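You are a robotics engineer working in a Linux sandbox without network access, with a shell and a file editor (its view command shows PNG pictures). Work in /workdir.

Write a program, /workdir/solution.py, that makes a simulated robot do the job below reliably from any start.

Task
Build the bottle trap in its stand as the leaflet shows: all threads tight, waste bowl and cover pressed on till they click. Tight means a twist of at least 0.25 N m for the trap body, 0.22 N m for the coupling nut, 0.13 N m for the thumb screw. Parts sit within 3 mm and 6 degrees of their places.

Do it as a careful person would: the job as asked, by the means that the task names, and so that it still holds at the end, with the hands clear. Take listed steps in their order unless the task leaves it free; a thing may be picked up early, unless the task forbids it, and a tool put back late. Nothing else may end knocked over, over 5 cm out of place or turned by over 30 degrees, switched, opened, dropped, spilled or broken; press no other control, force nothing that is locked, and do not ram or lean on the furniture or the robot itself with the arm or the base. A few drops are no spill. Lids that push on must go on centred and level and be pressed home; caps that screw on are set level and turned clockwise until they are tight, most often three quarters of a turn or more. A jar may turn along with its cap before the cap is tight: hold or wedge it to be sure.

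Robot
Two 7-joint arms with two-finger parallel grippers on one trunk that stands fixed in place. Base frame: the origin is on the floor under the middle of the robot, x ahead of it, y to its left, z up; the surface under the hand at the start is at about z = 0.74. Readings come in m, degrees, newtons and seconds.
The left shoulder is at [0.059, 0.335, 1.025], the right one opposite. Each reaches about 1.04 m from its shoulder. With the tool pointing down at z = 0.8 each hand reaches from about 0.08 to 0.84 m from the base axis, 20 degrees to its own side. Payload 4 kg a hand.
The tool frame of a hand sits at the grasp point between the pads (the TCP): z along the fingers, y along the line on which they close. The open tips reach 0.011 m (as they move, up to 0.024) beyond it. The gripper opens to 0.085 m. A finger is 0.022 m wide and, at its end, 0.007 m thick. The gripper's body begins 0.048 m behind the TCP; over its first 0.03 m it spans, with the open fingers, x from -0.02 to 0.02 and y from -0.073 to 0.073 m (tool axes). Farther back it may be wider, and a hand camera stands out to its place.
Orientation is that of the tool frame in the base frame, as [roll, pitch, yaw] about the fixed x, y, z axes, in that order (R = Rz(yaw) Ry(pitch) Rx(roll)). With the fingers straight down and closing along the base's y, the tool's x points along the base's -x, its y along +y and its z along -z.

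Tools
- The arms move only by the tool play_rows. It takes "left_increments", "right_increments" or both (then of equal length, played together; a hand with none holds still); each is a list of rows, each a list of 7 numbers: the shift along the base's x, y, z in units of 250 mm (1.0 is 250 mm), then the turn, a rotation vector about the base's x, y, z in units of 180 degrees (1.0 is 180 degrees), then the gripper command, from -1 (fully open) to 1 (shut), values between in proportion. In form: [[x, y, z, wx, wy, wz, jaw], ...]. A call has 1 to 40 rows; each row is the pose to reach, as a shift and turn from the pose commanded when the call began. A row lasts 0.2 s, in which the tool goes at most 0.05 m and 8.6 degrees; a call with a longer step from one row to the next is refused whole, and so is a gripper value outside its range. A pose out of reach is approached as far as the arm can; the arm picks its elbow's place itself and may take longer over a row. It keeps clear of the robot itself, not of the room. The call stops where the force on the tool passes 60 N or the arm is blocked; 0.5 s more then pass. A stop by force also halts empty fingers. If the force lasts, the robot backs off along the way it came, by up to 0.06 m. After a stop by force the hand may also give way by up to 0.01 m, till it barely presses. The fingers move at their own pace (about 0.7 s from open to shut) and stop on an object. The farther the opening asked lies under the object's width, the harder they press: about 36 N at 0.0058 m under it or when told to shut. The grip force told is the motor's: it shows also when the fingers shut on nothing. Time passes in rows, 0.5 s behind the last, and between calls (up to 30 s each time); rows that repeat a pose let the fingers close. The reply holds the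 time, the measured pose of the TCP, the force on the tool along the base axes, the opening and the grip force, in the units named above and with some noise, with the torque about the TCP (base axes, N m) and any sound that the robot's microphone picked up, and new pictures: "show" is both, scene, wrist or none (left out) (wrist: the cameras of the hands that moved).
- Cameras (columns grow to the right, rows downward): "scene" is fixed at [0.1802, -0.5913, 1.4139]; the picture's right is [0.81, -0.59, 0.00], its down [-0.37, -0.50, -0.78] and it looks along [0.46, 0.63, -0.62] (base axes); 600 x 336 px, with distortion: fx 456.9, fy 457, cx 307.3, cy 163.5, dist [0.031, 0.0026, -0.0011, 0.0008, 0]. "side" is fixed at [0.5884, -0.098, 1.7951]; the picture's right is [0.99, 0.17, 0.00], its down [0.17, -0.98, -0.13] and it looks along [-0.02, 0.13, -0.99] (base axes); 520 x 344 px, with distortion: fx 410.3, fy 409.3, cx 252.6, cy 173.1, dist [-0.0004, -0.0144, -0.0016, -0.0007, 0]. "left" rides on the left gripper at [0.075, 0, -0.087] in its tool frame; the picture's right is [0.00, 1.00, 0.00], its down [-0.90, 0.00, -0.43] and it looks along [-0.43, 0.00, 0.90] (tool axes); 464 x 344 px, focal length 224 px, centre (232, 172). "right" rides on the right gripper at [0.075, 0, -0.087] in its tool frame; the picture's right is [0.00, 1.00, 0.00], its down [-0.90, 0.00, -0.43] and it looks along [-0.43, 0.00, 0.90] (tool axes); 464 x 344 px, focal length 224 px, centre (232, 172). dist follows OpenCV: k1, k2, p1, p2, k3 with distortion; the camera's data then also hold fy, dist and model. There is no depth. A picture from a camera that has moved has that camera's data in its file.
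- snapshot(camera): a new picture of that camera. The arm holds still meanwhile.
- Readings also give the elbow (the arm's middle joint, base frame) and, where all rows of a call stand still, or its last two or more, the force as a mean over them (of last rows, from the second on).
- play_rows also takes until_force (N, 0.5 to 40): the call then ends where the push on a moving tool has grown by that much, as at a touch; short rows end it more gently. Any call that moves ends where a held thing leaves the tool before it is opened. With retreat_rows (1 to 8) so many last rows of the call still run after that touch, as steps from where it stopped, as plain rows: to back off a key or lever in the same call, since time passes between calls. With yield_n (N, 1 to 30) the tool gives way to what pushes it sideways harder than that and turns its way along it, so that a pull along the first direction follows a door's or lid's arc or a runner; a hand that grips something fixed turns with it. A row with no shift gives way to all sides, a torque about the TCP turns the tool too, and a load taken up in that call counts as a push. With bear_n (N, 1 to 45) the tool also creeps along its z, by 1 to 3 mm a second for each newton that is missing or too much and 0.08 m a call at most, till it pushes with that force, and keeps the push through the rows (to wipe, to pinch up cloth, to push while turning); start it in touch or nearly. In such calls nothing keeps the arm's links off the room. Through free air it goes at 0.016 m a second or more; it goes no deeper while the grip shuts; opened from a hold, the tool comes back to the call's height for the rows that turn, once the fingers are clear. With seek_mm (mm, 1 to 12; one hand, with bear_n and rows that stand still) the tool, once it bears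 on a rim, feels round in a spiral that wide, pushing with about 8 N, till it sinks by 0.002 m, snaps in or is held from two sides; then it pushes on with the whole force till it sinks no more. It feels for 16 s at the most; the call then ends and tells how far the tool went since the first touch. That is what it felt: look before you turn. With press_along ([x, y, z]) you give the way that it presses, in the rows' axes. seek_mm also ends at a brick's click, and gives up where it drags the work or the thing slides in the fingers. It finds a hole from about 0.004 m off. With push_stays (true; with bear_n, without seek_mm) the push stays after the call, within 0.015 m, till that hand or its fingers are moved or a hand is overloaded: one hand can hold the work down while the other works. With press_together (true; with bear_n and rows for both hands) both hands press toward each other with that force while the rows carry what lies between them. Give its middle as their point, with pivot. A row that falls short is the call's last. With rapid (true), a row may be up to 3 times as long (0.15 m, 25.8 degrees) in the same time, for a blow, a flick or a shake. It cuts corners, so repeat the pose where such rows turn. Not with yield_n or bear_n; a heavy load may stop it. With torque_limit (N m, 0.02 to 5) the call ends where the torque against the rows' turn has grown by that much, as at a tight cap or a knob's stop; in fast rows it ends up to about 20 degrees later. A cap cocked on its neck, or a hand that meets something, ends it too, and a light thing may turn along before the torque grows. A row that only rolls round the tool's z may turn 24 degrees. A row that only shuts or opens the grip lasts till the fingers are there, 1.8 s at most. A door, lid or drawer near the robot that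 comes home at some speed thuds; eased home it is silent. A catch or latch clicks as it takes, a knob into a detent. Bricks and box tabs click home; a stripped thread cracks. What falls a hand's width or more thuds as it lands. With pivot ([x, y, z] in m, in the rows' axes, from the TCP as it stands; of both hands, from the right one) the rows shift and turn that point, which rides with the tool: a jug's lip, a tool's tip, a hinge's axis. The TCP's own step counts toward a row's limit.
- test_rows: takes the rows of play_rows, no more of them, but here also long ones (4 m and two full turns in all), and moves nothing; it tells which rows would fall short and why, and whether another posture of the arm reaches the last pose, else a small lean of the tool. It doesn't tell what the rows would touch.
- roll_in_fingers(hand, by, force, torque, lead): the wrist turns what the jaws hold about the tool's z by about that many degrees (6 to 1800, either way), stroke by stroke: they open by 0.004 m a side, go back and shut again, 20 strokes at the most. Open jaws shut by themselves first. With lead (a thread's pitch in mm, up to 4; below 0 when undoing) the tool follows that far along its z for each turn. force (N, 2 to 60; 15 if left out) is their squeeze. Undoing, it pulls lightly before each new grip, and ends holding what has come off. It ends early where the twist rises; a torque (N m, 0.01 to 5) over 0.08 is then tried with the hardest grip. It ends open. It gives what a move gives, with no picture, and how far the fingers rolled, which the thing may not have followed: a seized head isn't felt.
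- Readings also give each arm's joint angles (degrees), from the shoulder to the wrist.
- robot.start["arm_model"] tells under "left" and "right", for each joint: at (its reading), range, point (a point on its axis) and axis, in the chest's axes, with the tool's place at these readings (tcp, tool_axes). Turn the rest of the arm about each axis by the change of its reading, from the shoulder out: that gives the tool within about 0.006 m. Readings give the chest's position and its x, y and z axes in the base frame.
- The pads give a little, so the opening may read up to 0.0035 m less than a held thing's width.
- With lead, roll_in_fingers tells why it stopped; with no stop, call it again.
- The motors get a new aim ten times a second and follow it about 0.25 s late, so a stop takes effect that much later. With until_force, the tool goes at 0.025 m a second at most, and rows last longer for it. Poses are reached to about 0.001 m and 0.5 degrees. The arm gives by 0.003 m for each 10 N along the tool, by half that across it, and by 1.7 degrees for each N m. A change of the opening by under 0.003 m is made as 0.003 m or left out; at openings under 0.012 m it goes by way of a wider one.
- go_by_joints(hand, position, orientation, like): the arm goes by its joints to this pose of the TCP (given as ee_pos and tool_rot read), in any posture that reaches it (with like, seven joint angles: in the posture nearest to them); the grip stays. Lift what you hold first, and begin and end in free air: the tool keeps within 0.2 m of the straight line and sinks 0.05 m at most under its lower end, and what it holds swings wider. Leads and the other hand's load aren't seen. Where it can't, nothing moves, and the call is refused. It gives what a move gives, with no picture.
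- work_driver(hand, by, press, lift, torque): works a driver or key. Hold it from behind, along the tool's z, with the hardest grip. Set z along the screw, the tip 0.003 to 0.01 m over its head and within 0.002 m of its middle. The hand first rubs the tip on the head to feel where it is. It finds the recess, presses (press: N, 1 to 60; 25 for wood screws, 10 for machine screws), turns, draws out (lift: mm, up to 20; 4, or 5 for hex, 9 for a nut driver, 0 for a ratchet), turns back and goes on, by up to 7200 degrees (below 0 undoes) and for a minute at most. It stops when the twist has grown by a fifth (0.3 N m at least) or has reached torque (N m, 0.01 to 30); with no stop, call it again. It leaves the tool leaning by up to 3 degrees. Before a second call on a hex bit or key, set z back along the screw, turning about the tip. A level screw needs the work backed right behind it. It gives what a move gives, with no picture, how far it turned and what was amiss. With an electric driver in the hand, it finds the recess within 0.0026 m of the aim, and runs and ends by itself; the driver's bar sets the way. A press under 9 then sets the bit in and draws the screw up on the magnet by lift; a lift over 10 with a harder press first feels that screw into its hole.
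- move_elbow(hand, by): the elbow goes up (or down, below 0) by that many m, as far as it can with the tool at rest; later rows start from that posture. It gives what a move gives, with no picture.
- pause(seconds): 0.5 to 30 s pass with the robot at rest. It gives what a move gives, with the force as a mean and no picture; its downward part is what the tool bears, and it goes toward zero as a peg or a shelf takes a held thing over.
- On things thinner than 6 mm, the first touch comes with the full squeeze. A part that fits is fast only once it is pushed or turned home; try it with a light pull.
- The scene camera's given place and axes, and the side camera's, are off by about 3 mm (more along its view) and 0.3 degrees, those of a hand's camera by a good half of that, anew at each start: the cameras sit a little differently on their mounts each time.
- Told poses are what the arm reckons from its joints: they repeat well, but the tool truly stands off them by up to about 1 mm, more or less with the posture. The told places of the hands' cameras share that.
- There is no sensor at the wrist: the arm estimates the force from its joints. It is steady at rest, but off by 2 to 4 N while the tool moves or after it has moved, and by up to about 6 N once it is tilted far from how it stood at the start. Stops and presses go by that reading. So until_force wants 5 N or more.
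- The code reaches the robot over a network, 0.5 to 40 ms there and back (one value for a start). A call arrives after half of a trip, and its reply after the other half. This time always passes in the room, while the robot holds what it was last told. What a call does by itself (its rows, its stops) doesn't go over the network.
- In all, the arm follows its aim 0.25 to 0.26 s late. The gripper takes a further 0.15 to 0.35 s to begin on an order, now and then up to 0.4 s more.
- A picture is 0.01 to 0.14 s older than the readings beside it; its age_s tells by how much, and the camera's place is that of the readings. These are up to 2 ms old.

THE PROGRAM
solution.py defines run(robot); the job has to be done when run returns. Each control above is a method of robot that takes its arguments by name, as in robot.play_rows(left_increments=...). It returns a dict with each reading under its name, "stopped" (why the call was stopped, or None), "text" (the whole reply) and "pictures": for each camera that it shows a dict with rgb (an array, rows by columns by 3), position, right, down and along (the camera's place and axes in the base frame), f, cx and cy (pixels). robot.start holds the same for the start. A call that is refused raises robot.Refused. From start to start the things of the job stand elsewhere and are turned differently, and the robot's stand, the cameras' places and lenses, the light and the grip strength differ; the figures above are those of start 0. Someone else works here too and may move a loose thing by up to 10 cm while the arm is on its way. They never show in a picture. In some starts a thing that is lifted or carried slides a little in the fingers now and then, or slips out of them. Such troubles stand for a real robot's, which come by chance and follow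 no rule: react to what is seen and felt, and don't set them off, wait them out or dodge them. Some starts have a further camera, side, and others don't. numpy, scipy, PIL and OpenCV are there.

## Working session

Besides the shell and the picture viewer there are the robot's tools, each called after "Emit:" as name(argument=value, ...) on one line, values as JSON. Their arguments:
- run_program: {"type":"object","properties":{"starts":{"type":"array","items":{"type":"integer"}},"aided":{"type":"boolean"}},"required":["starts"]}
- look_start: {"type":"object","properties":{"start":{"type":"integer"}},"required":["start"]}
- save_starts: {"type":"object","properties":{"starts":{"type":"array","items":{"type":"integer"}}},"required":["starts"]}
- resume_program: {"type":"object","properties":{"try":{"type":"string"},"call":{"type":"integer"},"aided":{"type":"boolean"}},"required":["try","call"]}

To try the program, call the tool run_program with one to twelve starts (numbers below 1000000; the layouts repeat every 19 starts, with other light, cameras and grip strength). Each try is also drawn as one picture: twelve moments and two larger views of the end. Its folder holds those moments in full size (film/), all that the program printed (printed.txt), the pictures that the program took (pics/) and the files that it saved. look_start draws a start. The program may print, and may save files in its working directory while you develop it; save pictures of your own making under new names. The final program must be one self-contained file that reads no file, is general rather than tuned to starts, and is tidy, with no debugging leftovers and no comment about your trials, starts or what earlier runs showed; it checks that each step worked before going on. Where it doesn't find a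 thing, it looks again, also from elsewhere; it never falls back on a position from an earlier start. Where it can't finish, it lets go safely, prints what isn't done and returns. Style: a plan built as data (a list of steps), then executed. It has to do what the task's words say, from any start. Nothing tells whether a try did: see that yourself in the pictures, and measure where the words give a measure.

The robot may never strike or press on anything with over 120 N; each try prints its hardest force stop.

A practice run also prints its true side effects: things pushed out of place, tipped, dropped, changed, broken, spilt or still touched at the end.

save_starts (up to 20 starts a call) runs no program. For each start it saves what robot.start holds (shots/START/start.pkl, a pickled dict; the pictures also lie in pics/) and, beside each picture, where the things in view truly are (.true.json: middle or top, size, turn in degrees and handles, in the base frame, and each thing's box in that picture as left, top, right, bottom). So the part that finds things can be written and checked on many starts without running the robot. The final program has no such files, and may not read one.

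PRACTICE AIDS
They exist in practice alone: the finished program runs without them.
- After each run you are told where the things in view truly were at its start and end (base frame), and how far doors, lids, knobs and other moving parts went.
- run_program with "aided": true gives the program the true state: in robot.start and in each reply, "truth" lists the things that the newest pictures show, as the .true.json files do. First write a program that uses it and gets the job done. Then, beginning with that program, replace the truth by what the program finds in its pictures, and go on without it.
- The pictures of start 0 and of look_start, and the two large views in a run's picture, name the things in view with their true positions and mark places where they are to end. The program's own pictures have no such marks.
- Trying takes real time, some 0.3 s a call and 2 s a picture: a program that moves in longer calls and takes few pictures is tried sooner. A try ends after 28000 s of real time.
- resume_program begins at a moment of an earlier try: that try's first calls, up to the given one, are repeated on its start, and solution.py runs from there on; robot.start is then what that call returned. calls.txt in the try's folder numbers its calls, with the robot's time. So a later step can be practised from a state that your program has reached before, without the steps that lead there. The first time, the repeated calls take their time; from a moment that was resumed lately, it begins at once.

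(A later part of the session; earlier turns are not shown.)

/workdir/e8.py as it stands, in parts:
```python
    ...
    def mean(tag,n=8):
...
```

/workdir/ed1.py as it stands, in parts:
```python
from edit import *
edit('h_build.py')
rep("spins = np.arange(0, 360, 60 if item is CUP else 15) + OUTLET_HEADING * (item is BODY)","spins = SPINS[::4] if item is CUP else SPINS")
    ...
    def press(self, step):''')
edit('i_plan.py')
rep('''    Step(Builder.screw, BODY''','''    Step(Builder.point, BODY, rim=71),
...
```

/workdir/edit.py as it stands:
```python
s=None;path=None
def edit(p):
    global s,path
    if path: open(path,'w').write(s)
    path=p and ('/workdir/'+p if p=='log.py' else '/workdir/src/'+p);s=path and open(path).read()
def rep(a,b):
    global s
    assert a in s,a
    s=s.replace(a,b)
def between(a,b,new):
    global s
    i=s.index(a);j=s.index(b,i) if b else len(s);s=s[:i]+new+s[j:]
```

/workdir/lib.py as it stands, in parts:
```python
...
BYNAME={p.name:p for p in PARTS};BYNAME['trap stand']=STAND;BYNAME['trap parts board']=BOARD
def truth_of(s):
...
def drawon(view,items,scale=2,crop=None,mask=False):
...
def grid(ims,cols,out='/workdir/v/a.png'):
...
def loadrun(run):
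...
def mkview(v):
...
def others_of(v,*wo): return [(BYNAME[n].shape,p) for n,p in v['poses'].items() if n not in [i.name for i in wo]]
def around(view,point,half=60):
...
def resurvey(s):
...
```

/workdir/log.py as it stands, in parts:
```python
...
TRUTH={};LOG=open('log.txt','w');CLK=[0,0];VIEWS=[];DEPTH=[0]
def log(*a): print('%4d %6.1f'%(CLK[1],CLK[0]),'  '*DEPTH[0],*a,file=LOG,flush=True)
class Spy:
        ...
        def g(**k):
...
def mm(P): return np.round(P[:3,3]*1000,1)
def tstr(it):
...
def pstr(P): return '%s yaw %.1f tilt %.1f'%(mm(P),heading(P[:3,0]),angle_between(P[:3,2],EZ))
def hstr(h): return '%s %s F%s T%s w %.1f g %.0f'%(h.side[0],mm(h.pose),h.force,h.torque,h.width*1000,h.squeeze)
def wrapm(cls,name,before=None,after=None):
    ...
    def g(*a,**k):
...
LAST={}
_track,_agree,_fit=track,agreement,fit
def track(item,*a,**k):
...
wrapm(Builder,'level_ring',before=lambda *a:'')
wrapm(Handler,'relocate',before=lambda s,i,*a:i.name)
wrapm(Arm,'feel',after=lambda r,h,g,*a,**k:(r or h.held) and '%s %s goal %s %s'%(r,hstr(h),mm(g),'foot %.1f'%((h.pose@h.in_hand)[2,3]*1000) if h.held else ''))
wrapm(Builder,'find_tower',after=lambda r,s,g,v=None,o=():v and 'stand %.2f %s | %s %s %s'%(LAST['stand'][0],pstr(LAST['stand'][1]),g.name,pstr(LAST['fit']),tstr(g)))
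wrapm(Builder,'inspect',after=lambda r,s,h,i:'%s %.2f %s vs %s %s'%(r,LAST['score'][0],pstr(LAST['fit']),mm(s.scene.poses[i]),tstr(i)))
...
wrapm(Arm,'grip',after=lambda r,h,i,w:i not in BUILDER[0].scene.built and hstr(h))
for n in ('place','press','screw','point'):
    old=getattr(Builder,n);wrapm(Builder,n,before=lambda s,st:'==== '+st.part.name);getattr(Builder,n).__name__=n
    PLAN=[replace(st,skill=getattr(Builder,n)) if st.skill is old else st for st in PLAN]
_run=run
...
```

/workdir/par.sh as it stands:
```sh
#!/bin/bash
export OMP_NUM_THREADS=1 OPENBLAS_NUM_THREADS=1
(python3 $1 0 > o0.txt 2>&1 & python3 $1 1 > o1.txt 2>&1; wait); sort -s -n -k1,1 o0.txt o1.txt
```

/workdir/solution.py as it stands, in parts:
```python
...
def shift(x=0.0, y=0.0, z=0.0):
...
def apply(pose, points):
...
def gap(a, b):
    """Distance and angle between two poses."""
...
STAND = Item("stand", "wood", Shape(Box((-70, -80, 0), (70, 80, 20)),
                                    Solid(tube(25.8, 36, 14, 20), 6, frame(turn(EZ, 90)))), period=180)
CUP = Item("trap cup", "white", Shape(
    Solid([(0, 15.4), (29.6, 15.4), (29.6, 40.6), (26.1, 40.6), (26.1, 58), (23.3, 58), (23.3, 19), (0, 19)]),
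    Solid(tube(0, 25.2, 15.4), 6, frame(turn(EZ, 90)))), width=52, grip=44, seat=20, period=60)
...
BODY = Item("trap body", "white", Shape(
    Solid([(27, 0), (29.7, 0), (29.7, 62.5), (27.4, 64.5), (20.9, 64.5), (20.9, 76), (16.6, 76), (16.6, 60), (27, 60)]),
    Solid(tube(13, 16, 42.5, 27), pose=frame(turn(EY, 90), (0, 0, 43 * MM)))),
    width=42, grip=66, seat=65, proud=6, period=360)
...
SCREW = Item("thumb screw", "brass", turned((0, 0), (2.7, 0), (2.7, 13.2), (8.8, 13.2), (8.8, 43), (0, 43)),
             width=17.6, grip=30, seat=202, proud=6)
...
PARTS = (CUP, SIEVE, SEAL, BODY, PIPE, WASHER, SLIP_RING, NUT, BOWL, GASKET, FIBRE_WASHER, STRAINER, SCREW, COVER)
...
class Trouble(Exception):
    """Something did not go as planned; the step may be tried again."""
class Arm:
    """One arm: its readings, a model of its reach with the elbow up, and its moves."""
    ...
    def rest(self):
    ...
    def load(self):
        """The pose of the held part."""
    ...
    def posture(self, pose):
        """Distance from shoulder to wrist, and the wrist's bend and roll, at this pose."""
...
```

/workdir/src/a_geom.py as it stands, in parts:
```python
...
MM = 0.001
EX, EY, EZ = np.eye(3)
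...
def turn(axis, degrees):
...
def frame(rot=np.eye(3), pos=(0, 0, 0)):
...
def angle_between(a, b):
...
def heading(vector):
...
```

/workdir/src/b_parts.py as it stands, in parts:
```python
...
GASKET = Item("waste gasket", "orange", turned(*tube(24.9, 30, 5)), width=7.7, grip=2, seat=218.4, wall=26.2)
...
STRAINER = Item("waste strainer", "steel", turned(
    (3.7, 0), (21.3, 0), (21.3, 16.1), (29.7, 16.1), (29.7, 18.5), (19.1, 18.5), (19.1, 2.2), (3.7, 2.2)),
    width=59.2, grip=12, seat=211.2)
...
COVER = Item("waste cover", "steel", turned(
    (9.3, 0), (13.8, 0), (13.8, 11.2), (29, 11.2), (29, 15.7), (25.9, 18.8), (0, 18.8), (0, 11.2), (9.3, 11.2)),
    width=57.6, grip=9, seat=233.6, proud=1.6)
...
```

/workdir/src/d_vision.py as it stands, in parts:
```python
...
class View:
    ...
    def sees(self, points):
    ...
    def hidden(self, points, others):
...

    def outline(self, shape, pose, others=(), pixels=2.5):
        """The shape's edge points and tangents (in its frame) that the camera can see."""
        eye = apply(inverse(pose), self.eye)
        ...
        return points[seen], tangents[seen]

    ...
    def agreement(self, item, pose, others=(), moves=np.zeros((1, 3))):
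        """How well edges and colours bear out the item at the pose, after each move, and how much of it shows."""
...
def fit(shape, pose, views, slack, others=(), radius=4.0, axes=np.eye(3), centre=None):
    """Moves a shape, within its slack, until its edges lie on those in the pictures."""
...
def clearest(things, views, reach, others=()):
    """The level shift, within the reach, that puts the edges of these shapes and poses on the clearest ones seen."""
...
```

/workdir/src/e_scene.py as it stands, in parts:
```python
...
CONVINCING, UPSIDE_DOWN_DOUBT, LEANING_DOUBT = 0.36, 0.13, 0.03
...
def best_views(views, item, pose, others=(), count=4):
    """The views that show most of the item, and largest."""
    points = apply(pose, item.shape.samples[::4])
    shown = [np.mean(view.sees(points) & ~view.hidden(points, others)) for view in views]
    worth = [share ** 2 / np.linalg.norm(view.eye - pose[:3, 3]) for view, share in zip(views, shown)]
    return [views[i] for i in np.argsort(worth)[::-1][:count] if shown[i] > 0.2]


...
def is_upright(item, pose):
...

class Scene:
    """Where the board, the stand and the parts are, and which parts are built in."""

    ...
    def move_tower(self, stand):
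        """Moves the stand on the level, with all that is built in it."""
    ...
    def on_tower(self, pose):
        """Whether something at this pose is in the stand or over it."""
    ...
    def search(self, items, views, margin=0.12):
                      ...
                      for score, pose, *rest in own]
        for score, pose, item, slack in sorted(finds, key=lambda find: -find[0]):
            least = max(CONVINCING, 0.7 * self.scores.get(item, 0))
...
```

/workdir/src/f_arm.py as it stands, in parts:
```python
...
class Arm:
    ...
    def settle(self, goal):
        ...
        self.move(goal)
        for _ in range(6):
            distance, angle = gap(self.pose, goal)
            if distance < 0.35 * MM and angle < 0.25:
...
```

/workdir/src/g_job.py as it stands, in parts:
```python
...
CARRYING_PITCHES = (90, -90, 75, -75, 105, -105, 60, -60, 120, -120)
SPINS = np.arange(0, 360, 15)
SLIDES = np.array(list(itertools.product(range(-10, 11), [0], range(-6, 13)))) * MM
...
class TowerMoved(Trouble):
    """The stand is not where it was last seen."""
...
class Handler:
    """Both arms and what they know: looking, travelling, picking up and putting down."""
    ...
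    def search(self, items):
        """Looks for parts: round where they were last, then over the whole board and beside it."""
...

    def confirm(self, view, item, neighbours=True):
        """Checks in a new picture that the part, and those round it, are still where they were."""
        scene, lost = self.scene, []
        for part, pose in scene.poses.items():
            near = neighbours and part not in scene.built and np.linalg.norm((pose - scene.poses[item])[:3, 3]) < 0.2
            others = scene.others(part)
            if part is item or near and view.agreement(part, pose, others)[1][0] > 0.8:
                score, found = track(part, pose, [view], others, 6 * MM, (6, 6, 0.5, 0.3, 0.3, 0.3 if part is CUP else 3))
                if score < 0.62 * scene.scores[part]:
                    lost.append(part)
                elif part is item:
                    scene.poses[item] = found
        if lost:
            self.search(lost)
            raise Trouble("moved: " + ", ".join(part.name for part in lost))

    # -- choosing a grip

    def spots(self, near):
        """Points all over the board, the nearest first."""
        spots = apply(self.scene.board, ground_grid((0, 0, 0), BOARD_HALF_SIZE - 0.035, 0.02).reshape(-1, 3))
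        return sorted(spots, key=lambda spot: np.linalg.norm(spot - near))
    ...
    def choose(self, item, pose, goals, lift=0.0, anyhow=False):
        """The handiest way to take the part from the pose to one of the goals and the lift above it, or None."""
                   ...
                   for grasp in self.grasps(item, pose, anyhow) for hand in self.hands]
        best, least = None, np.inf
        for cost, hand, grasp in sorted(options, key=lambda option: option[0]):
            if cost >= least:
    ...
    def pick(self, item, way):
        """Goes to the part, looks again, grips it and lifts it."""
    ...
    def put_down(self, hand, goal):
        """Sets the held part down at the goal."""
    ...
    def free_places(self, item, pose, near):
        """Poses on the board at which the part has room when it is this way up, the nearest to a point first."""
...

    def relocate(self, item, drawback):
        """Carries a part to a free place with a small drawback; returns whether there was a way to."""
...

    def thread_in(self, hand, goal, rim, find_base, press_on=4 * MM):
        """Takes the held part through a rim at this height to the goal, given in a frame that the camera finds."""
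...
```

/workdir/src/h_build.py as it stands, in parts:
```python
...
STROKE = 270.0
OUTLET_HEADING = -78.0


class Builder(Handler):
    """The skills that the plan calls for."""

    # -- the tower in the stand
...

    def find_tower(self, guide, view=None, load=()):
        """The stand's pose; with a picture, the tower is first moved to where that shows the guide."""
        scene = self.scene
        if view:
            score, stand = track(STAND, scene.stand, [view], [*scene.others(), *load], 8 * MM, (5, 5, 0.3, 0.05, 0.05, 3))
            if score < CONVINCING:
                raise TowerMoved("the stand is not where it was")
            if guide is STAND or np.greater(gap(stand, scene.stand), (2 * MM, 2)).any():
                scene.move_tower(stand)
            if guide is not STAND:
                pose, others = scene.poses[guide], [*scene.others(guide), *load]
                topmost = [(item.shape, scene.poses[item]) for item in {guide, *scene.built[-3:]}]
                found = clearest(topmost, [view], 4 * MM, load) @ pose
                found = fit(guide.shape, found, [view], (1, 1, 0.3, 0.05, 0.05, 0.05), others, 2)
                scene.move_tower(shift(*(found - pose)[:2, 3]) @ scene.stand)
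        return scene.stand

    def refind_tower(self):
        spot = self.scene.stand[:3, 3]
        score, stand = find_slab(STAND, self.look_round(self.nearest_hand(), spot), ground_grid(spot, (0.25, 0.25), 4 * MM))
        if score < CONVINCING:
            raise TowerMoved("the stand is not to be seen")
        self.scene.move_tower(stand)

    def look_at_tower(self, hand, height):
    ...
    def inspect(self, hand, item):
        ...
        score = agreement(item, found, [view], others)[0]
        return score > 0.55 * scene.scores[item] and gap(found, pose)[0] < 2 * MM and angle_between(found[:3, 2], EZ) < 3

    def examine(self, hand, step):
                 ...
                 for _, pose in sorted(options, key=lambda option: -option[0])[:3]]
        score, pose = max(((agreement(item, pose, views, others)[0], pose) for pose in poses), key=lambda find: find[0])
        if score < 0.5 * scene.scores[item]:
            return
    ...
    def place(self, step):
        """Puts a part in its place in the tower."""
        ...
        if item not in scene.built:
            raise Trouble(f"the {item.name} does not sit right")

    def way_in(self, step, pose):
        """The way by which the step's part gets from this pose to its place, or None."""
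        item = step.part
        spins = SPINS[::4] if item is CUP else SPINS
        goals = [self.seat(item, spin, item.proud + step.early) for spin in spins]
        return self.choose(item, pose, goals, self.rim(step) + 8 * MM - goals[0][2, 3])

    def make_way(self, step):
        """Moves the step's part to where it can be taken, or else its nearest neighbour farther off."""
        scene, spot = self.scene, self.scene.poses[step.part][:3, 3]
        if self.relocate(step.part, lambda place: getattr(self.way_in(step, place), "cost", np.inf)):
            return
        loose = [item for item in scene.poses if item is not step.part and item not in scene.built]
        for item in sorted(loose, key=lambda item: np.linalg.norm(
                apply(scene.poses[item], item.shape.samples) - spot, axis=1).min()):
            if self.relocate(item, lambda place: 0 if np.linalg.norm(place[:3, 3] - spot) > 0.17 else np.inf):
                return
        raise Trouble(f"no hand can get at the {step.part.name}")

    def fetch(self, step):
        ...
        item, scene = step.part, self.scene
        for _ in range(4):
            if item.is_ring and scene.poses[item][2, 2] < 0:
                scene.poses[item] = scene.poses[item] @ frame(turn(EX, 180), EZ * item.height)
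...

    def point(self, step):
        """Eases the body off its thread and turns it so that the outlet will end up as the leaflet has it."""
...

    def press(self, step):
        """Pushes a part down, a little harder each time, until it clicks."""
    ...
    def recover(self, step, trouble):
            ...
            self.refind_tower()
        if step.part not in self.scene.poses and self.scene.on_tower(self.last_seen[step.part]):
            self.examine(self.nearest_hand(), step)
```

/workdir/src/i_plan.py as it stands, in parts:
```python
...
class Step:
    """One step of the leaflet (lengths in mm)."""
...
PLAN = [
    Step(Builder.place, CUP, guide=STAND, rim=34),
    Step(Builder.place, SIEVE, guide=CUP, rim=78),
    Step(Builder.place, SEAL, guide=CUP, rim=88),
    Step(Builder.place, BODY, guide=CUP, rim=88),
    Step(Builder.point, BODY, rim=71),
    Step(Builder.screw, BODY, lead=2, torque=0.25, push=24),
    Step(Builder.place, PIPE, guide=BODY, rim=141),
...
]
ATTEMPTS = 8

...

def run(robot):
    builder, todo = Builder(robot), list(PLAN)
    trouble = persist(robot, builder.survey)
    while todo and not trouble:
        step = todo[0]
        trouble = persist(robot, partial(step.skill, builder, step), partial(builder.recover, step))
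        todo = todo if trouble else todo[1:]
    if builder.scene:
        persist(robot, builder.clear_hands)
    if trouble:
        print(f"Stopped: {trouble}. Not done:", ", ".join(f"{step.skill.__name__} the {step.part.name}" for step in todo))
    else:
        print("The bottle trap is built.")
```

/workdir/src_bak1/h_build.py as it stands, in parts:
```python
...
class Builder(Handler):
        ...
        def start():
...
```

```bash
cd /workdir && cat > u8.py <<'E'
from lib import *
import re,gc,sys
runs=['047_start1','047_start2','047_start3','047_start5']+[d.split('/')[-2] for d in sorted(_g.glob('/workdir/runs/04[0-4]_*/'))] if 0 else ['047_start1','047_start2','047_start3','047_start5']
for run in runs[int(sys.argv[1])::2]:
    V=loadrun(run);part=None
    for l in open(f'runs/{run}/log.txt'):
        if '====' in l: part=BYNAME[l.split('==== ')[1].strip()]
        if 'examine:' in l:
            c=int(l.split()[0]);vs=[v for v in V if v['call']<=c][-3:];ws=[mkview(v) for v in vs]
            st=[s for s in PLAN if s.part is part][0];oth=others_of(vs[0],part)
            seat=vs[0]['stand']@frame(turn(EZ,heading(vs[0]['poses'][part.name][:3,0])-heading(vs[0]['stand'][:3,0])),EZ*(part.seat+part.proud)*MM)
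            a=fit(part.shape,seat,ws,(1.5,1.5,0.7,0.5,0.5,3),oth);b=fit(part.shape,seat,ws,(1.5,1.5,2,3,3,3),oth)
            print(c,run[4:],part.name,'seat %.2f level %.2f %s free %.2f %s'%(agreement(part,seat,ws,oth)[0],agreement(part,a,ws,oth)[0],(a-seat)[:3,3].round(4)*1000,agreement(part,b,ws,oth)[0],np.round(angle_between(b[:3,2],EZ),1)),'|',' '.join(l.split()[3:5]),l.split('tilt')[1][:5],'TRUE tilt',l.split('tilt')[2].strip())
    gc.collect()
E
./par.sh u8.py
```

```text
173 start1 cup seal seat 0.23 level 0.25 [0.1 0.2 1.1] free 0.26 1.0 | False 0.42/0.52  17.9 TRUE tilt 19 z [0.813, 0.844]
175 start5 cup seal seat 0.45 level 0.33 [-0.2  0.1 -0.6] free 0.37 0.7 | False 0.46/0.48  5.1  TRUE tilt 0 z [0.816, 0.821]
176 start2 cup seal seat 0.26 level 0.28 [0.6 0.5 0.6] free 0.26 1.4 | False 0.31/0.46  20.5 TRUE tilt 22 z [0.814, 0.846]
178 start3 cup seal seat 0.48 level 0.46 [ 0.6  0.5 -0.1] free 0.48 0.9 | True 0.45/0.50  0.0  TRUE tilt 0 z [0.816, 0.821]
210 start5 cup seal seat 0.53 level 0.53 [-1.1  0.  -0.1] free 0.53 0.2 | True 0.54/0.48  0.0  TRUE tilt 0 z [0.816, 0.821]
212 start1 cup seal seat 0.51 level 0.52 [-0.3 -0.8  0.2] free 0.51 0.6 | True 0.51/0.52  0.0  TRUE tilt 0 z [0.816, 0.821]
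216 start2 cup seal seat 0.48 level 0.33 [ 0.2 -0.1 -0.6] free 0.38 0.8 | False 0.47/0.46  3.7  TRUE tilt 0 z [0.816, 0.821]
252 start2 cup seal seat 0.46 level 0.36 [-0.8  0.4 -0.6] free 0.39 2.8 | False 0.50/0.46  5.0  TRUE tilt 0 z [0.816, 0.821]
289 start2 cup seal seat 0.47 level 0.35 [-0.5 -0.3 -0.7] free 0.38 1.0 | False 0.50/0.46  4.4  TRUE tilt 0 z [0.816, 0.821]
317 start5 trap body seat 0.51 level 0.59 [1.3 1.2 0.1] free 0.59 0.2 | True 0.50/0.74  0.0  TRUE tilt 0 z [0.827, 0.903]
327 start2 cup seal seat 0.47 level 0.35 [ 0.7  0.5 -0.8] free 0.35 0.6 | True 0.43/0.46  0.0  TRUE tilt 0 z [0.816, 0.821]
515 start1 pipe washer seat 0.60 level 0.63 [0.2 0.8 0.2] free 0.63 0.4 | False 0.62/0.69  9.7  TRUE tilt 0 z [0.9, 0.907]
537 start5 dip pipe seat 0.46 level 0.46 [0.8 0.1 0.1] free 0.47 0.3 | True 0.26/0.71  0.0  TRUE tilt 0 z [0.825, 0.952]
541 start3 pipe washer seat 0.62 level 0.64 [0.2 0.1 0.1] free 0.63 0.6 | True 0.64/0.70  0.0  TRUE tilt 0 z [0.9, 0.907]
547 start1 pipe washer seat 0.62 level 0.62 [ 0.3 -0.2  0.2] free 0.62 1.0 | True 0.61/0.69  0.0  TRUE tilt 0 z [0.9, 0.907]
578 start5 pipe washer seat 0.61 level 0.61 [ 0.2 -0.   0.4] free 0.60 0.8 | True 0.61/0.69  0.0  TRUE tilt 0 z [0.9, 0.907]
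592 start3 slip ring seat 0.60 level 0.61 [ 0.  -0.8  0.5] free 0.61 1.1 | True 0.59/0.66  0.0  TRUE tilt 0 z [0.907, 0.912]
600 start1 slip ring seat 0.58 level 0.59 [-0.5 -0.1  0.6] free 0.61 2.0 | True 0.58/0.67  0.0  TRUE tilt 0 z [0.907, 0.912]
627 start5 slip ring seat 0.58 level 0.59 [ 0.9 -0.1  0.2] free 0.60 1.1 | True 0.58/0.67  0.0  TRUE tilt 0 z [0.907, 0.912]
655 start2 dip pipe seat 0.55 level 0.55 [ 0.7 -0.6  0.2] free 0.55 0.4 | True 0.32/0.67  0.0  TRUE tilt 0 z [0.825, 0.952]
682 start5 coupling nut seat 0.54 level 0.57 [-0.6 -0.4  0.4] free 0.57 1.4 | True 0.57/0.87  0.0  TRUE tilt 0 z [0.893, 0.922]
710 start2 pipe washer seat 0.57 level 0.59 [-0.1 -0.2 -0.2] free 0.58 1.1 | True 0.59/0.68  0.0  TRUE tilt 0 z [0.9, 0.907]
763 start2 slip ring seat 0.56 level 0.58 [-0.1 -0.4  0.3] free 0.58 1.8 | True 0.57/0.64  0.0  TRUE tilt 0 z [0.907, 0.912]
865 start3 waste gasket seat 0.59 level 0.60 [-0.2  0.6  0.1] free 0.60 0.1 | True 0.51/0.67  0.0  TRUE tilt 0 z [0.974, 0.979]
886 start1 waste gasket seat 0.61 level 0.58 [-0.4 -1.   0.5] free 0.58 0.3 | True 0.48/0.70  0.0  TRUE tilt 0 z [0.974, 0.979]
913 start3 fibre washer seat 0.75 level 0.76 [-0.3  0.4  0.4] free 0.76 0.4 | True 0.63/0.81  0.0  TRUE tilt 0 z [0.979, 0.983]
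934 start1 fibre washer seat 0.73 level 0.73 [0.8 0.7 0.8] free 0.74 0.4 | True 0.61/0.82  0.0  TRUE tilt 0 z [0.979, 0.983]
960 start5 waste gasket seat 0.57 level 0.58 [-0.2  0.   0.3] free 0.58 0.3 | True 0.51/0.53  0.0  TRUE tilt 0 z [0.974, 0.979]
1015 start5 fibre washer seat 0.77 level 0.76 [-0.   0.3  0.7] free 0.76 0.9 | True 0.68/0.81  0.0  TRUE tilt 0 z [0.979, 0.983]
1092 start2 waste gasket seat 0.55 level 0.56 [-0.4 -0.5 -0.2] free 0.56 0.3 | True 0.44/0.73  0.0  TRUE tilt 0 z [0.974, 0.979]
1209 start2 fibre washer seat 0.69 level 0.69 [-0.8  0.2  0.2] free 0.69 0.3 | True 0.50/0.83  0.0  TRUE tilt 0 z [0.979, 0.983]
```

```bash
cd /workdir && cp -r src src_bak3 && python3 - <<'E'
from edit import *
edit('g_job.py')
between('    def confirm(','    # -- choosing a grip','''    def confirm(self, view, item, neighbours=True):
        """Checks that the part, and those round it, are still where they were, as far as a new picture shows them."""
        scene, lost = self.scene, []
        for part, pose in scene.poses.items():
            near = neighbours and part not in scene.built and np.linalg.norm((pose - scene.poses[item])[:3, 3]) < 0.2
            others = scene.others(part)
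            if (near or part is item) and view.shown(part, pose, others) > (0.3 if part is item else 0.8):
                score, found = track(part, pose, [view], others, 6 * MM, (6, 6, 0.5, 0.3, 0.3, 0.3 if part is CUP else 3))
                if score < 0.62 * scene.scores[part]:
                    lost.append(part)
                elif part is item:
                    scene.poses[item] = found
        if lost:
            self.search(lost)
            for part in lost:
                scene.scores[part] *= 0.85 if gap(scene.poses[part], self.last_seen[part])[0] < 4 * MM else 1
            raise Trouble("moved: " + ", ".join(part.name for part in lost))

''')
rep('''        best, least = None, np.inf
        for cost, hand, grasp in sorted(options''','''        if scene.on_tower(goals[0]):
            options = [option for option in options if option[2].tool[2, 0] > CAMERA_DIP]
        best, least = None, np.inf
        for cost, hand, grasp in sorted(options''')
rep('''SPINS = np''','''CAMERA_DIP = -0.5        # the camera's side of the hand may not point down more than this beside the tower
SPINS = np''')
between('    def relocate(','    def thread_in','''    def relocate(self, item, drawback, upright=False):
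        """Carries a part to a free place with a small drawback, or stands it up there; returns whether it could."""
        pose = self.scene.poses[item]
        places = self.free_places(item, np.eye(4) if upright else pose, pose[:3, 3])
        places = ((drawback(place), place) for place in places)
        places = sorted(itertools.islice((pair for pair in places if pair[0] < np.inf), 80), key=lambda pair: pair[0])
        for first in range(0, len(places), 10):
            way = self.choose(item, pose, [place for _, place in places[first:first + 10]], anyhow=not upright)
            if way:
                self.pick(item, way)
                self.put_down(way.hand, way.goal)
                self.search([item])
                return True
        return False

''')
edit('d_vision.py')
rep('''    def outline(self''','''    def shown(self, item, pose, others=()):
        """The share of the item that is in the picture and not hidden."""
        points = apply(pose, item.shape.samples[::2])
        return np.mean(self.sees(points) & ~self.hidden(points, others))

    def outline(self''')
edit('e_scene.py')
rep('''    points = apply(pose, item.shape.samples[::4])
    shown = [np.mean(view.sees(points) & ~view.hidden(points, others)) for view in views]
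''','''    shown = [view.shown(item, pose, others) for view in views]
''')
edit('h_build.py')
rep('OUTLET_HEADING = -78.0','OUTLET_HEADING = -73.0   # in the stand; three turns and a bit later the outlet points as in the leaflet')
rep('''

class Builder(Handler):''','''

class Misplaced(Trouble):
    """A close look has shown that a part is not in its place."""


class Builder(Handler):''')
between('    def find_tower(','    def refind_tower','''    def find_tower(self, guide, view=None, load=()):
        """The stand's pose; with a picture, the tower is first moved to where that shows the guide."""
        scene = self.scene
        if not view:
            return scene.stand
        others = [*scene.others(), *load]
        stand_shows = guide is STAND or view.shown(STAND, scene.stand, others) > 0.3
        if stand_shows:
            score, stand = track(STAND, scene.stand, [view], others, 8 * MM, (5, 5, 0.3, 0.05, 0.05, 3))
            if score < CONVINCING:
                raise TowerMoved("the stand is not where it was")
            if guide is STAND or np.greater(gap(stand, scene.stand), (2 * MM, 2)).any():
                scene.move_tower(stand)
        if guide is not STAND:
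            pose, others = scene.poses[guide], [*scene.others(guide), *load]
            topmost = [(item.shape, scene.poses[item]) for item in {guide, *scene.built[-3:]}]
            found = clearest(topmost, [view], 4 * MM, load) @ pose
            found = fit(guide.shape, found, [view], (1, 1, 0.3, 0.05, 0.05, 0.05), others, 2)
            if not stand_shows and agreement(guide, found, [view], others)[0] < 0.35 * scene.scores[guide]:
                raise TowerMoved(f"the {guide.name} is not where it was")
            scene.move_tower(shift(*(found - pose)[:2, 3]) @ scene.stand)
        return scene.stand

''')
rep('''        return score > 0.55 * scene.scores[item] and gap(found, pose)[0] < 2 * MM and''','''        return score > 0.55 * scene.scores[item] and gap(found, pose)[0] < 2.5 * MM and''')
rep('''        score, pose = max(((agreement(item, pose, views, others)[0], pose) for pose in poses), key=lambda find: find[0])
''','''        score, pose = max(((agreement(item, pose, views, others)[0] * (1.12 if pose is seat else 1), pose)
                           for pose in (seat, *poses)), key=lambda find: find[0])
''')
rep('''raise Trouble(f"the {item.name} does not sit right")''','''raise Misplaced(f"the {item.name} does not sit right")''')
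rep('''        spins = SPINS[::4] if item is CUP else SPINS
''','''        spins = {CUP: SPINS[::4], BODY: [OUTLET_HEADING]}.get(item, SPINS)
''')
between('    def make_way(','        loose = ','''    def make_way(self, step):
        """Stands the step's part up or moves it to where it can be taken, or else its nearest neighbour farther off."""
        scene, pose = self.scene, self.scene.poses[step.part]
        spot, can_be_raised = pose[:3, 3], step.part is not SCREW and not is_upright(step.part, pose)

        def drawback(place):
            return getattr(self.way_in(step, place), "cost", np.inf)

        if can_be_raised and self.relocate(step.part, drawback, upright=True) or self.relocate(step.part, drawback):
            return
''')
between('    def point(','    def press(','')
rep('''        if step.part not in self.scene.poses and self.scene.on_tower(self.last_seen[step.part]):
''','''        pose = self.scene.poses.get(step.part, self.last_seen.get(step.part))
        if step.part not in self.scene.built and self.scene.on_tower(pose) and not isinstance(trouble, Misplaced):
''')
edit('i_plan.py')
rep('''    Step(Builder.point, BODY, rim=71),
''','')
rep('ATTEMPTS = 8','ATTEMPTS = 12')
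edit('log.py')
rep("for n in ('place','press','screw','point'):\n    old=getattr(Builder,n);wrapm(Builder,n,before=lambda s,st:'==== '+st.part.name)","""STATES={}
def snap(b,st):
    sc=b.scene;nm=lambda d:{i.name:v for i,v in d.items()}
    STATES[CLK[1]]=dict(step=[i for i,s in enumerate(PLAN) if s is st][0],board=sc.board,stand=sc.stand,poses=nm(sc.poses),scores=nm(sc.scores),built=[i.name for i in sc.built],backdrop=np.float16(sc.backdrop),last=nm(b.last_seen),
        hands=[{k:getattr(h,k) for k in ('correction','mount','tint','aim','opening','clicked','held_width')} for h in b.hands],start={k:v for k,v in START[0].items() if k not in('pictures','truth','text')})
    return '==== '+st.part.name
def restore(b,S):
    BY={p.name:p for p in PARTS};nm=lambda d:{BY[i]:v for i,v in d.items()}
    sc=b.scene=Scene(S['board'],S['stand']);sc.poses,sc.scores,sc.built,sc.backdrop,b.last_seen=nm(S['poses']),nm(S['scores']),[BY[n] for n in S['built']],np.float64(S['backdrop']),nm(S['last'])
    for h,d in zip(b.hands,S['hands']): h.__dict__.update(d)
START=[None];RESUME=None
_follow=Arm.follow
def follow(h,poses):
    try: _follow(h,poses)
    except Trouble as e:
        k=int(np.argmin([gap(h.pose,p)[0] for p in poses]))
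        log('SHORT',hstr(h),'near',k,len(poses),mm(poses[k]),'gap',np.array(gap(h.pose,poses[k]))*(1000,1),'posture',np.array(h.posture(poses[k])),'last',mm(poses[-1]),np.array(h.posture(poses[-1])),'q',h.joints,'elbow',h.elbow,'z',h.pose[:3,2],[l for l in h.reply['text'].split('\\n') if not l.startswith(('clock','left','right','chest','truth'))][:3]);raise
Arm.follow=follow
for n in ('place','press','screw'):
    old=getattr(Builder,n);wrapm(Builder,n,before=snap)""")
rep("wrapm(Handler,'relocate',before=lambda s,i,*a:i.name)","wrapm(Handler,'relocate',before=lambda s,i,*a,**k:(i.name,k))")
rep("""v and 'stand %.2f %s | %s %s %s'%(LAST['stand'][0],pstr(LAST['stand'][1]),g.name,pstr(LAST['fit']),tstr(g)))""","""v and 'shown %.2f stand %.2f yaw %.1f/%s | %s %.2f %s %s'%(v.shown(STAND,r,[*s.scene.others(),*o]),LAST.get('stand',[0])[0],heading(r[:3,0]),TRUTH.get('trap stand',{}).get('yaw'),g.name,_agree(g,LAST['fit'],[v],[*s.scene.others(g),*o])[0],pstr(LAST['fit']),tstr(g)))""")
between("def run(robot):\n    try: _run",None,'''def run(robot):
    global PLAN
    try:
        if RESUME:
            o=robot.pause(seconds=0.5);robot.start.update({**RESUME['start'],**o});PLAN0=PLAN
            def survey(b): restore(b,RESUME);[h.rest() for h in b.hands]
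            Handler.survey=survey;_snap=RESUME['step']
            for i in range(_snap): PLAN[i]=replace(PLAN[i],skill=lambda *a:None)
        START[0]=robot.start;_run(Spy(robot))
    except Exception as e:
        log(traceback.format_exc());print('EXC',repr(e))
    finally: log('settle',np.round([e for _,e in SET],1));pickle.dump(VIEWS,open('views.pkl','wb'));pickle.dump(STATES,open('states.pkl','wb'))
''')
edit(None)
E
cat > mk4.sh <<'E'
#!/bin/bash
# usage: mk4.sh RUN CALL [script.py] : dev build that resumes at a step start
./mk3.sh $3
python3 - "$1" "$2" >> solution.py <<'P'
import sys,pickle,zlib,base64,glob
S=pickle.load(open(glob.glob(f'/workdir/runs/{sys.argv[1]}*/states.pkl')[0],'rb'))[int(sys.argv[2])]
print("import zlib,base64\nRESUME=pickle.loads(zlib.decompress(base64.b64decode(%r)))"%base64.b64encode(zlib.compress(pickle.dumps(S))))
P
E
chmod +x mk4.sh; cat t11.py; cat t10.py
```

```text
from lib import *
import sys
for s in range(int(sys.argv[1]),19,2):
    b=load_scene(s);sc=b.scene;out=[]
    def pick(it,w):
        h,g=w.hand,w.grasp
        r=sc.relief(it).room(apply(sc.poses[it]@g.tool,hand_cloud(g.opening)));h.held=it
        if r<0.011 or angle_between(g.tool[:3,2],-EZ)>10: out.append('%s:%s%.0f%s'%(it.name.split()[-1][:5],h.side[0],angle_between(g.tool[:3,2],-EZ),'' if r>0.011 else '(%d)'%(r*1000)))
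    def put(h,goal): sc.poses[h.held]=goal;out.append('->%s%s'%(np.round(goal[:2,3],2),np.round(goal[:2,2],1)))
    b.pick=pick;b.put_down=put;b.search=lambda i:None
    P=sc.poses[SCREW];ax=unit(P[:3,2]*(1,1,0));sc.poses[SCREW]=frame(np.c_[np.cross(EZ,ax),EZ,ax],[*P[:2,3],sc.board[2,3]+0.0088])
    t=time.time()
    for st in PLAN:
        if st.skill is not Builder.place: continue
        it=st.part
        try: b.fetch(st)
        except Trouble as e: out.append(it.name.upper()+':NONE')
        sc.poses[it]=b.seat(it,-90);sc.built.append(it)
    print(s,'%.0fs'%(time.time()-t),*out,flush=True)
from lib import *
import sys
def spun2(item,pose,views,others=()):
    barrel, feature = (Shape(solid) for solid in item.shape.solids)
    turns, scores = [frame(turn(EZ, spin)) for spin in np.linspace(0, item.period, 61)[:-1]], 0
    for view in views:
        centred = fit(barrel, pose, [view], (2, 2, 0.3, 0.3, 0.3, 0.3), others)
        scores += np.array([np.prod(view.agreement(replace(item,shape=feature), centred @ spin, [(barrel, centred), *others])) for spin in turns])
    return pose @ turns[ndimage.gaussian_filter1d(scores, 2, mode="wrap").argmax()]
for s in range(int(sys.argv[1]),19,2):
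    b=load_scene(s);sc=b.scene;V,views=survey_views(runof(s));T=truth_of(s);vs=views['left']+views['right'];out=[]
    for it in (CUP,BODY):
        o=sc.others(it);p=sc.poses[it];w=best_views(vs,it,p,o,6);t=time.time();q=spun2(it,p,w,o)
        out.append('%.1f'%wrap(heading(q[:3,0])-T['trap cup']['yaw']-90,60) if it is CUP else np.round(q[:3,0],2))
    print(s,*out,'%.1fs'%(time.time()-t),flush=True)
```

```bash
cd /workdir && sed -i 's/^    print(s,.%.0fs/    import gc;gc.collect()\n&/' t11.py && time ./par.sh t11.py; cat > u9.py <<'E'
from lib import *
import sys,gc
for s in range(int(sys.argv[1]),19,2):
    b,V,views=resurvey(s);sc=b.scene;T=V[-1]['truth'];T={**truth_of(s),**T};out=[]
    for it in PARTS:
        if it not in sc.poses: continue
        t=T[it.name];P=sc.poses[it];c=apply(P,it.shape.middle);e=np.linalg.norm(c[:2]-t['centre'][:2])*1000;tl=angle_between(P[:3,2],EZ)
        if e>3.5 or abs(tl-t['tilt'])>4 or sc.scores[it]<0.5: out.append('%s e%.1f tilt %.0f/%d sc %.2f'%(it.name,e,tl,t['tilt'],sc.scores[it]))
    print(s,'gasket %.2f screw %.2f'%(sc.scores[GASKET],sc.scores[SCREW]),*out,flush=True);del b,V,views;gc.collect()
E
time ./par.sh u9.py
```

```text
0 6s screw:r90 ->[ 0.58 -0.29][-0.5  0.8] screw:r40
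1 4s screw:r50
2 38s ->[0.51 0.23][0. 0.] ->[0.57 0.23][-0.  0.] ->[0.45 0.2 ][-0. -0.] ->[0.57 0.23][-0.  0.] TRAP BODY:NONE ring:l3(4) screw:l40
3 35s ->[0.57 0.11][ 0. -0.] ->[0.51 0.12][-0.  0.] body:r50 ->[0.66 0.21][0. 0.] screw:l90 ->[ 0.52 -0.15][-0.6  0.8] screw:l40
4 55s ->[0.52 0.11][-0.  0.] ->[0.52 0.05][-0. -0.] ->[ 0.48 -0.01][0. 0.] washe:l0(8) ->[0.58 0.07][ 0. -0.] TRAP BODY:NONE screw:r105 ->[ 0.67 -0.27][-0.4 -0.9] screw:r40
5 14s body:l50(8) ->[0.6  0.09][0. 0.] screw:r50
6 26s nut:l13 ->[0.53 0.21][0. 0.] ->[0.51 0.31][-0. -0.] body:l70 ->[0.57 0.37][0. 0.] screw:r40
7 4s screw:r70(4)
8 58s ->[0.6  0.04][-0. -0.] nut:l0(4) ->[0.66 0.06][-0.  0.] ->[0.62 0.14][0. 0.] body:l40(4) ->[0.7  0.17][0. 0.] body:l13 screw:r70(8)
9 6s screw:r105 ->[ 0.54 -0.3 ][-0.4 -0.9] screw:r40
10 38s ->[0.52 0.23][-0. -0.] ->[0.54 0.17][ 0. -0.] washe:l6(4) ->[0.48 0.19][0. 0.] ->[0.48 0.13][-0.  0.] TRAP BODY:NONE screw:r40
11 26s ->[0.55 0.11][0. 0.] body:l50 ->[0.65 0.2 ][0. 0.] ring:l6(8) screw:r50(4)
12 4s screw:r50
13 37s ->[0.52 0.2 ][0. 0.] ->[0.52 0.2 ][0. 0.] ->[0.52 0.2 ][0. 0.] ->[0.52 0.2 ][0. 0.] TRAP BODY:NONE screw:r70(8)
14 31s ->[0.57 0.18][-0.  0.] ->[0.63 0.2 ][-0.  0.] body:l70 ->[0.55 0.32][0. 0.] strai:r13 screw:r90(8) ->[ 0.49 -0.28][-0.8  0.6] screw:l40
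15 39s ->[0.46 0.11][-0. -0.] ->[0.46 0.05][0. 0.] ->[ 0.46 -0.21][-0.  0.] ->[0.46 0.11][-0. -0.] TRAP BODY:NONE screw:r90 ->[ 0.53 -0.29][-0.7  0.7] screw:r50
16 11s body:l40 ->[0.61 0.3 ][0. 0.] screw:r40
17 20s ->[0.52 0.21][-0.  0.] body:l70 ->[0.58 0.27][0. 0.] screw:r50
18 38s ->[0.52 0.11][-0. -0.] ->[0.52 0.21][-0.  0.] ->[0.52 0.21][-0.  0.] ->[0.52 0.21][-0.  0.] TRAP BODY:NONE screw:l40
Still running in the background as job /tmp/bash_jobs.1000/83e9481f6c89 (pid 8057).
real	5m5.948s
user	8m8.166s
sys	0m2.126s
```

```bash
cd /workdir && sleep 100; cat /tmp/bash_jobs.1000/83e9481f6c89/stdout | tail -19
```

```text
0 gasket 0.75 screw 0.66 cup seal e1.1 tilt 0/0 sc 0.50
1 gasket 0.76 screw 0.68
2 gasket 0.77 screw 0.67 cup seal e1.2 tilt 0/0 sc 0.47
3 gasket 0.72 screw 0.60
4 gasket 0.73 screw 0.69
5 gasket 0.65 screw 0.67 cup seal e1.3 tilt 0/0 sc 0.48
6 gasket 0.74 screw 0.61 cup seal e1.2 tilt 0/0 sc 0.47
7 gasket 0.71 screw 0.65
8 gasket 0.77 screw 0.68
9 gasket 0.76 screw 0.67
10 gasket 0.72 screw 0.62 cup seal e1.1 tilt 0/0 sc 0.46 waste strainer e219.1 tilt 0/0 sc 0.50 waste cover e222.3 tilt 0/0 sc 0.76
11 gasket 0.69 screw 0.64 cup seal e0.6 tilt 0/0 sc 0.48
12 gasket 0.69 screw 0.64
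13 gasket 0.78 screw 0.67 cup seal e0.2 tilt 0/0 sc 0.45
14 gasket 0.74 screw 0.65
15 gasket 0.77 screw 0.67
16 gasket 0.75 screw 0.72 cup seal e1.2 tilt 0/0 sc 0.47
17 gasket 0.72 screw 0.69 trap body e3.1 tilt 94/90 sc 0.74
18 gasket 0.78 screw 0.63 cup seal e1.2 tilt 0/0 sc 0.46
```

```bash
cd /workdir && cat > u10.py <<'E'
from lib import *
import sys,gc
for s in (10,):
    b,V,views=resurvey(s);sc=b.scene;vs=views['left']+views['right'];T={**truth_of(s),**V[-1]['truth']};ims=[]
    for n in ('waste strainer','waste cover'):
        print(n,T[n]['centre'],sc.poses[BYNAME[n]][:3,3])
        for it in (STRAINER,COVER):
            for r in it.rests:
                P=shift(*T[n]['centre'][:2],sc.board[2,3])@r;oth=sc.others(STRAINER,COVER)
                sco,Q=track(it,P,vs,oth);print('   ',it.name,r[2,2],round(sco,3),[round(w.agreement(it,Q,oth)[0][0],2) for w in best_views(vs,it,Q,oth)])
                if r[2,2]>0.9: ims+=[drawon(w,[(it.shape,Q)],3,around(w,Q[:3,3],45)) for w in best_views(vs,it,Q,oth)]
    grid(ims,4)
E
python3 u10.py
```

```text
waste strainer [0.505, -0.223, 0.765] [ 0.722 -0.254  0.756]
    waste strainer 1.0 0.781 [np.float64(0.77), np.float64(0.77), np.float64(0.79), np.float64(0.85)]
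    waste strainer -1.0 0.472 [np.float64(0.56), np.float64(0.43), np.float64(0.61), np.float64(0.38)]
    waste cover 1.0 0.721 [np.float64(0.7), np.float64(0.77), np.float64(0.8), np.float64(0.82)]
    waste cover -1.0 0.596 [np.float64(0.55), np.float64(0.69), np.float64(0.69), np.float64(0.45)]
waste cover [0.723, -0.255, 0.765] [ 0.503 -0.224  0.757]
    waste strainer 1.0 0.5 [np.float64(0.47), np.float64(0.49), np.float64(0.52), np.float64(0.55)]
    waste strainer -1.0 0.485 [np.float64(0.54), np.float64(0.34), np.float64(0.47), np.float64(0.61)]
    waste cover 1.0 0.752 [np.float64(0.74), np.float64(0.76), np.float64(0.69), np.float64(0.85)]
    waste cover -1.0 0.554 [np.float64(0.61), np.float64(0.47), np.float64(0.55), np.float64(0.62)]
```

View /workdir/v/a.png

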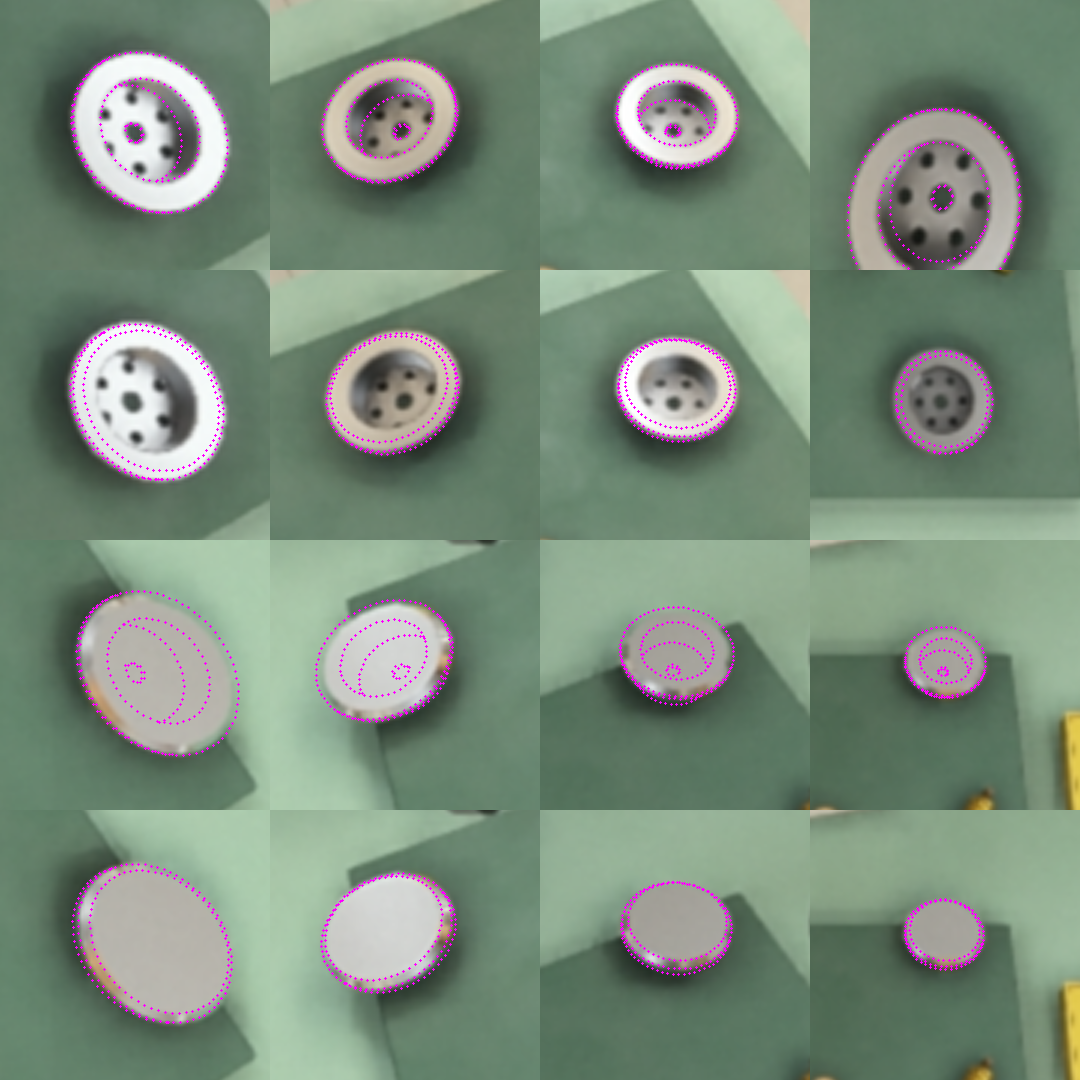

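```bash
cd /workdir && python3 - <<'E'
from edit import *
edit('e_scene.py')
rep('''class Scene:''','''def shared_out(items, finds):
    """The finds, best first, led by those that give each item a spot of its own with the best scores in all."""
    finds, spots, best = sorted(finds, key=lambda find: -find[0]), [], {}
    for find in finds:
        _, pose, item, _ = find
        middle = apply(pose, item.shape.middle)[:2]
        spot = next((i for i, other in enumerate(spots) if np.linalg.norm(other - middle) < 20 * MM), len(spots))
        spots += [middle] * (spot == len(spots))
        best.setdefault((items.index(item), spot), find)
    table = np.zeros((len(items), len(spots)))
    for at, find in best.items():
        table[at] = max(find[0] - CONVINCING, 0)
    chosen = [best[at] for at in zip(*optimize.linear_sum_assignment(-table)) if table[at]]
    return sorted(chosen, key=lambda find: -find[0]) + finds


class Scene:''')
rep('''        for score, pose, item, slack in sorted(finds, key=lambda find: -find[0]):''','''        for score, pose, item, slack in shared_out(items, finds):''')
edit('h_build.py')
between('    def make_way(','        loose = ','''    def make_way(self, step):
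        """Stands the step's part up or moves it to where it can be taken, or else its nearest neighbour farther off."""
        scene, part = self.scene, step.part
        spot, to_be_raised = scene.poses[part][:3, 3], part is not SCREW and not is_upright(part, scene.poses[part])

        def to_tower(place):
            return getattr(self.way_in(step, place), "cost", np.inf)

        def to_its_foot(place):
            foot = (*apply(place, part.shape.middle)[:2], scene.board[2, 3])
            return getattr(self.choose(part, place, [frame(turn(EZ, spin), foot) for spin in SPINS]), "cost", np.inf)

        if to_be_raised and self.relocate(part, to_tower, upright=True):
            return
        if self.relocate(part, to_its_foot if to_be_raised else to_tower):
            return
''')
rep("if item is not step.part and item not in scene.built]","if item is not part and item not in scene.built]")
rep('''        raise Trouble(f"no hand can get at the {step.part.name}")''','''        raise Trouble(f"no hand can get at the {part.name}")''')
rep("        for _ in range(4):\n            if item.is_ring","        for _ in range(6):\n            if item.is_ring")
edit('g_job.py')
rep("BOARD_HALF_SIZE - 0.035, 0.02)","BOARD_HALF_SIZE - 0.035, 0.0275)")
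edit(None)
E
sed -i "s/        if r<0.011 or angle_between(g.tool\[:3,2\],-EZ)>10:/        if r<0.011 or it is BODY or angle_between(g.tool[:3,2],-EZ)>10 or not sc.on_tower(w.goal):/" t11.py; time ./par.sh t11.py
```

```text
0 6s body:l0 screw:r90 ->[ 0.55 -0.26][-0.5 -0.9] screw:r40
1 4s body:l0 screw:r50
2 22s body:l105 ->[0.44 0.18][-0. -1.] body:l70 ->[0.44 0.19][0. 0.] body:l0 screw:l40
3 27s body:l90 ->[0.55 0.06][-1.  0.] body:r70 ->[ 0.52 -0.  ][0. 0.] body:r0 screw:l90 ->[ 0.5  -0.14][-0.6  0.8] screw:l40
4 27s body:l90 ->[0.53 0.13][-0.2 -1. ] body:r70 ->[0.49 0.06][0. 0.] body:r0 screw:r105 ->[ 0.67 -0.3 ][-0.8 -0.6] screw:r40
5 14s body:l60 ->[ 0.5  -0.16][0. 0.] body:r0 screw:r50
6 20s body:l90 ->[0.49 0.2 ][-0.9 -0.3] body:r40 ->[0.44 0.18][0. 0.] body:l0 screw:r40
7 4s body:l0 screw:r70(4)
8 54s seal:l0 ->[0.56 0.02][-0. -0.] body:l90 ->[0.6  0.07][-1.  -0.2] body:l40 ->[0.57 0.02][0. 0.] body:r0 nut:l18 screw:r70(8)
9 6s body:l0 screw:r105 ->[ 0.53 -0.3 ][-0.4 -0.9] screw:r40
10 21s body:l90 ->[0.51 0.21][-0.4 -0.9] body:l70 ->[0.49 0.17][0. 0.] body:l0 screw:r40
11 28s body:l90 ->[0.57 0.13][-0.9 -0.4] body:l70 ->[0.49 0.09][0. 0.] body:r0 ring:l6(8) screw:r50(4)
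12 4s body:l0 screw:r50
13 23s body:l90 ->[0.49 0.15][-1.  -0.3] body:r40 ->[0.45 0.13][0. 0.] body:l0 screw:r70(8)
14 27s body:l90 ->[0.48 0.18][-0.2 -1. ] body:r40 ->[0.45 0.16][0. 0.] body:l0 strai:r13 screw:r90(8) ->[ 0.47 -0.32][-0.4  0.9] screw:r40
15 27s body:l75 ->[0.52 0.06][-0.1  1. ] body:l70 ->[0.45 0.05][0. 0.] body:r0 screw:r90 ->[ 0.5  -0.24][-0.2 -1. ] screw:r40
16 11s body:l50 ->[0.53 0.22][0. 0.] body:l0 screw:r40
17 20s body:l90 ->[0.52 0.26][-1.  -0.3] body:r60 ->[0.54 0.24][0. 0.] body:l0 screw:r50
18 24s body:l90 ->[0.5  0.08][-1.   0.1] body:r70 ->[0.45 0.06][0. 0.] body:r0 screw:l40
real	3m36.568s
user	6m7.314s
sys	0m1.603s
```

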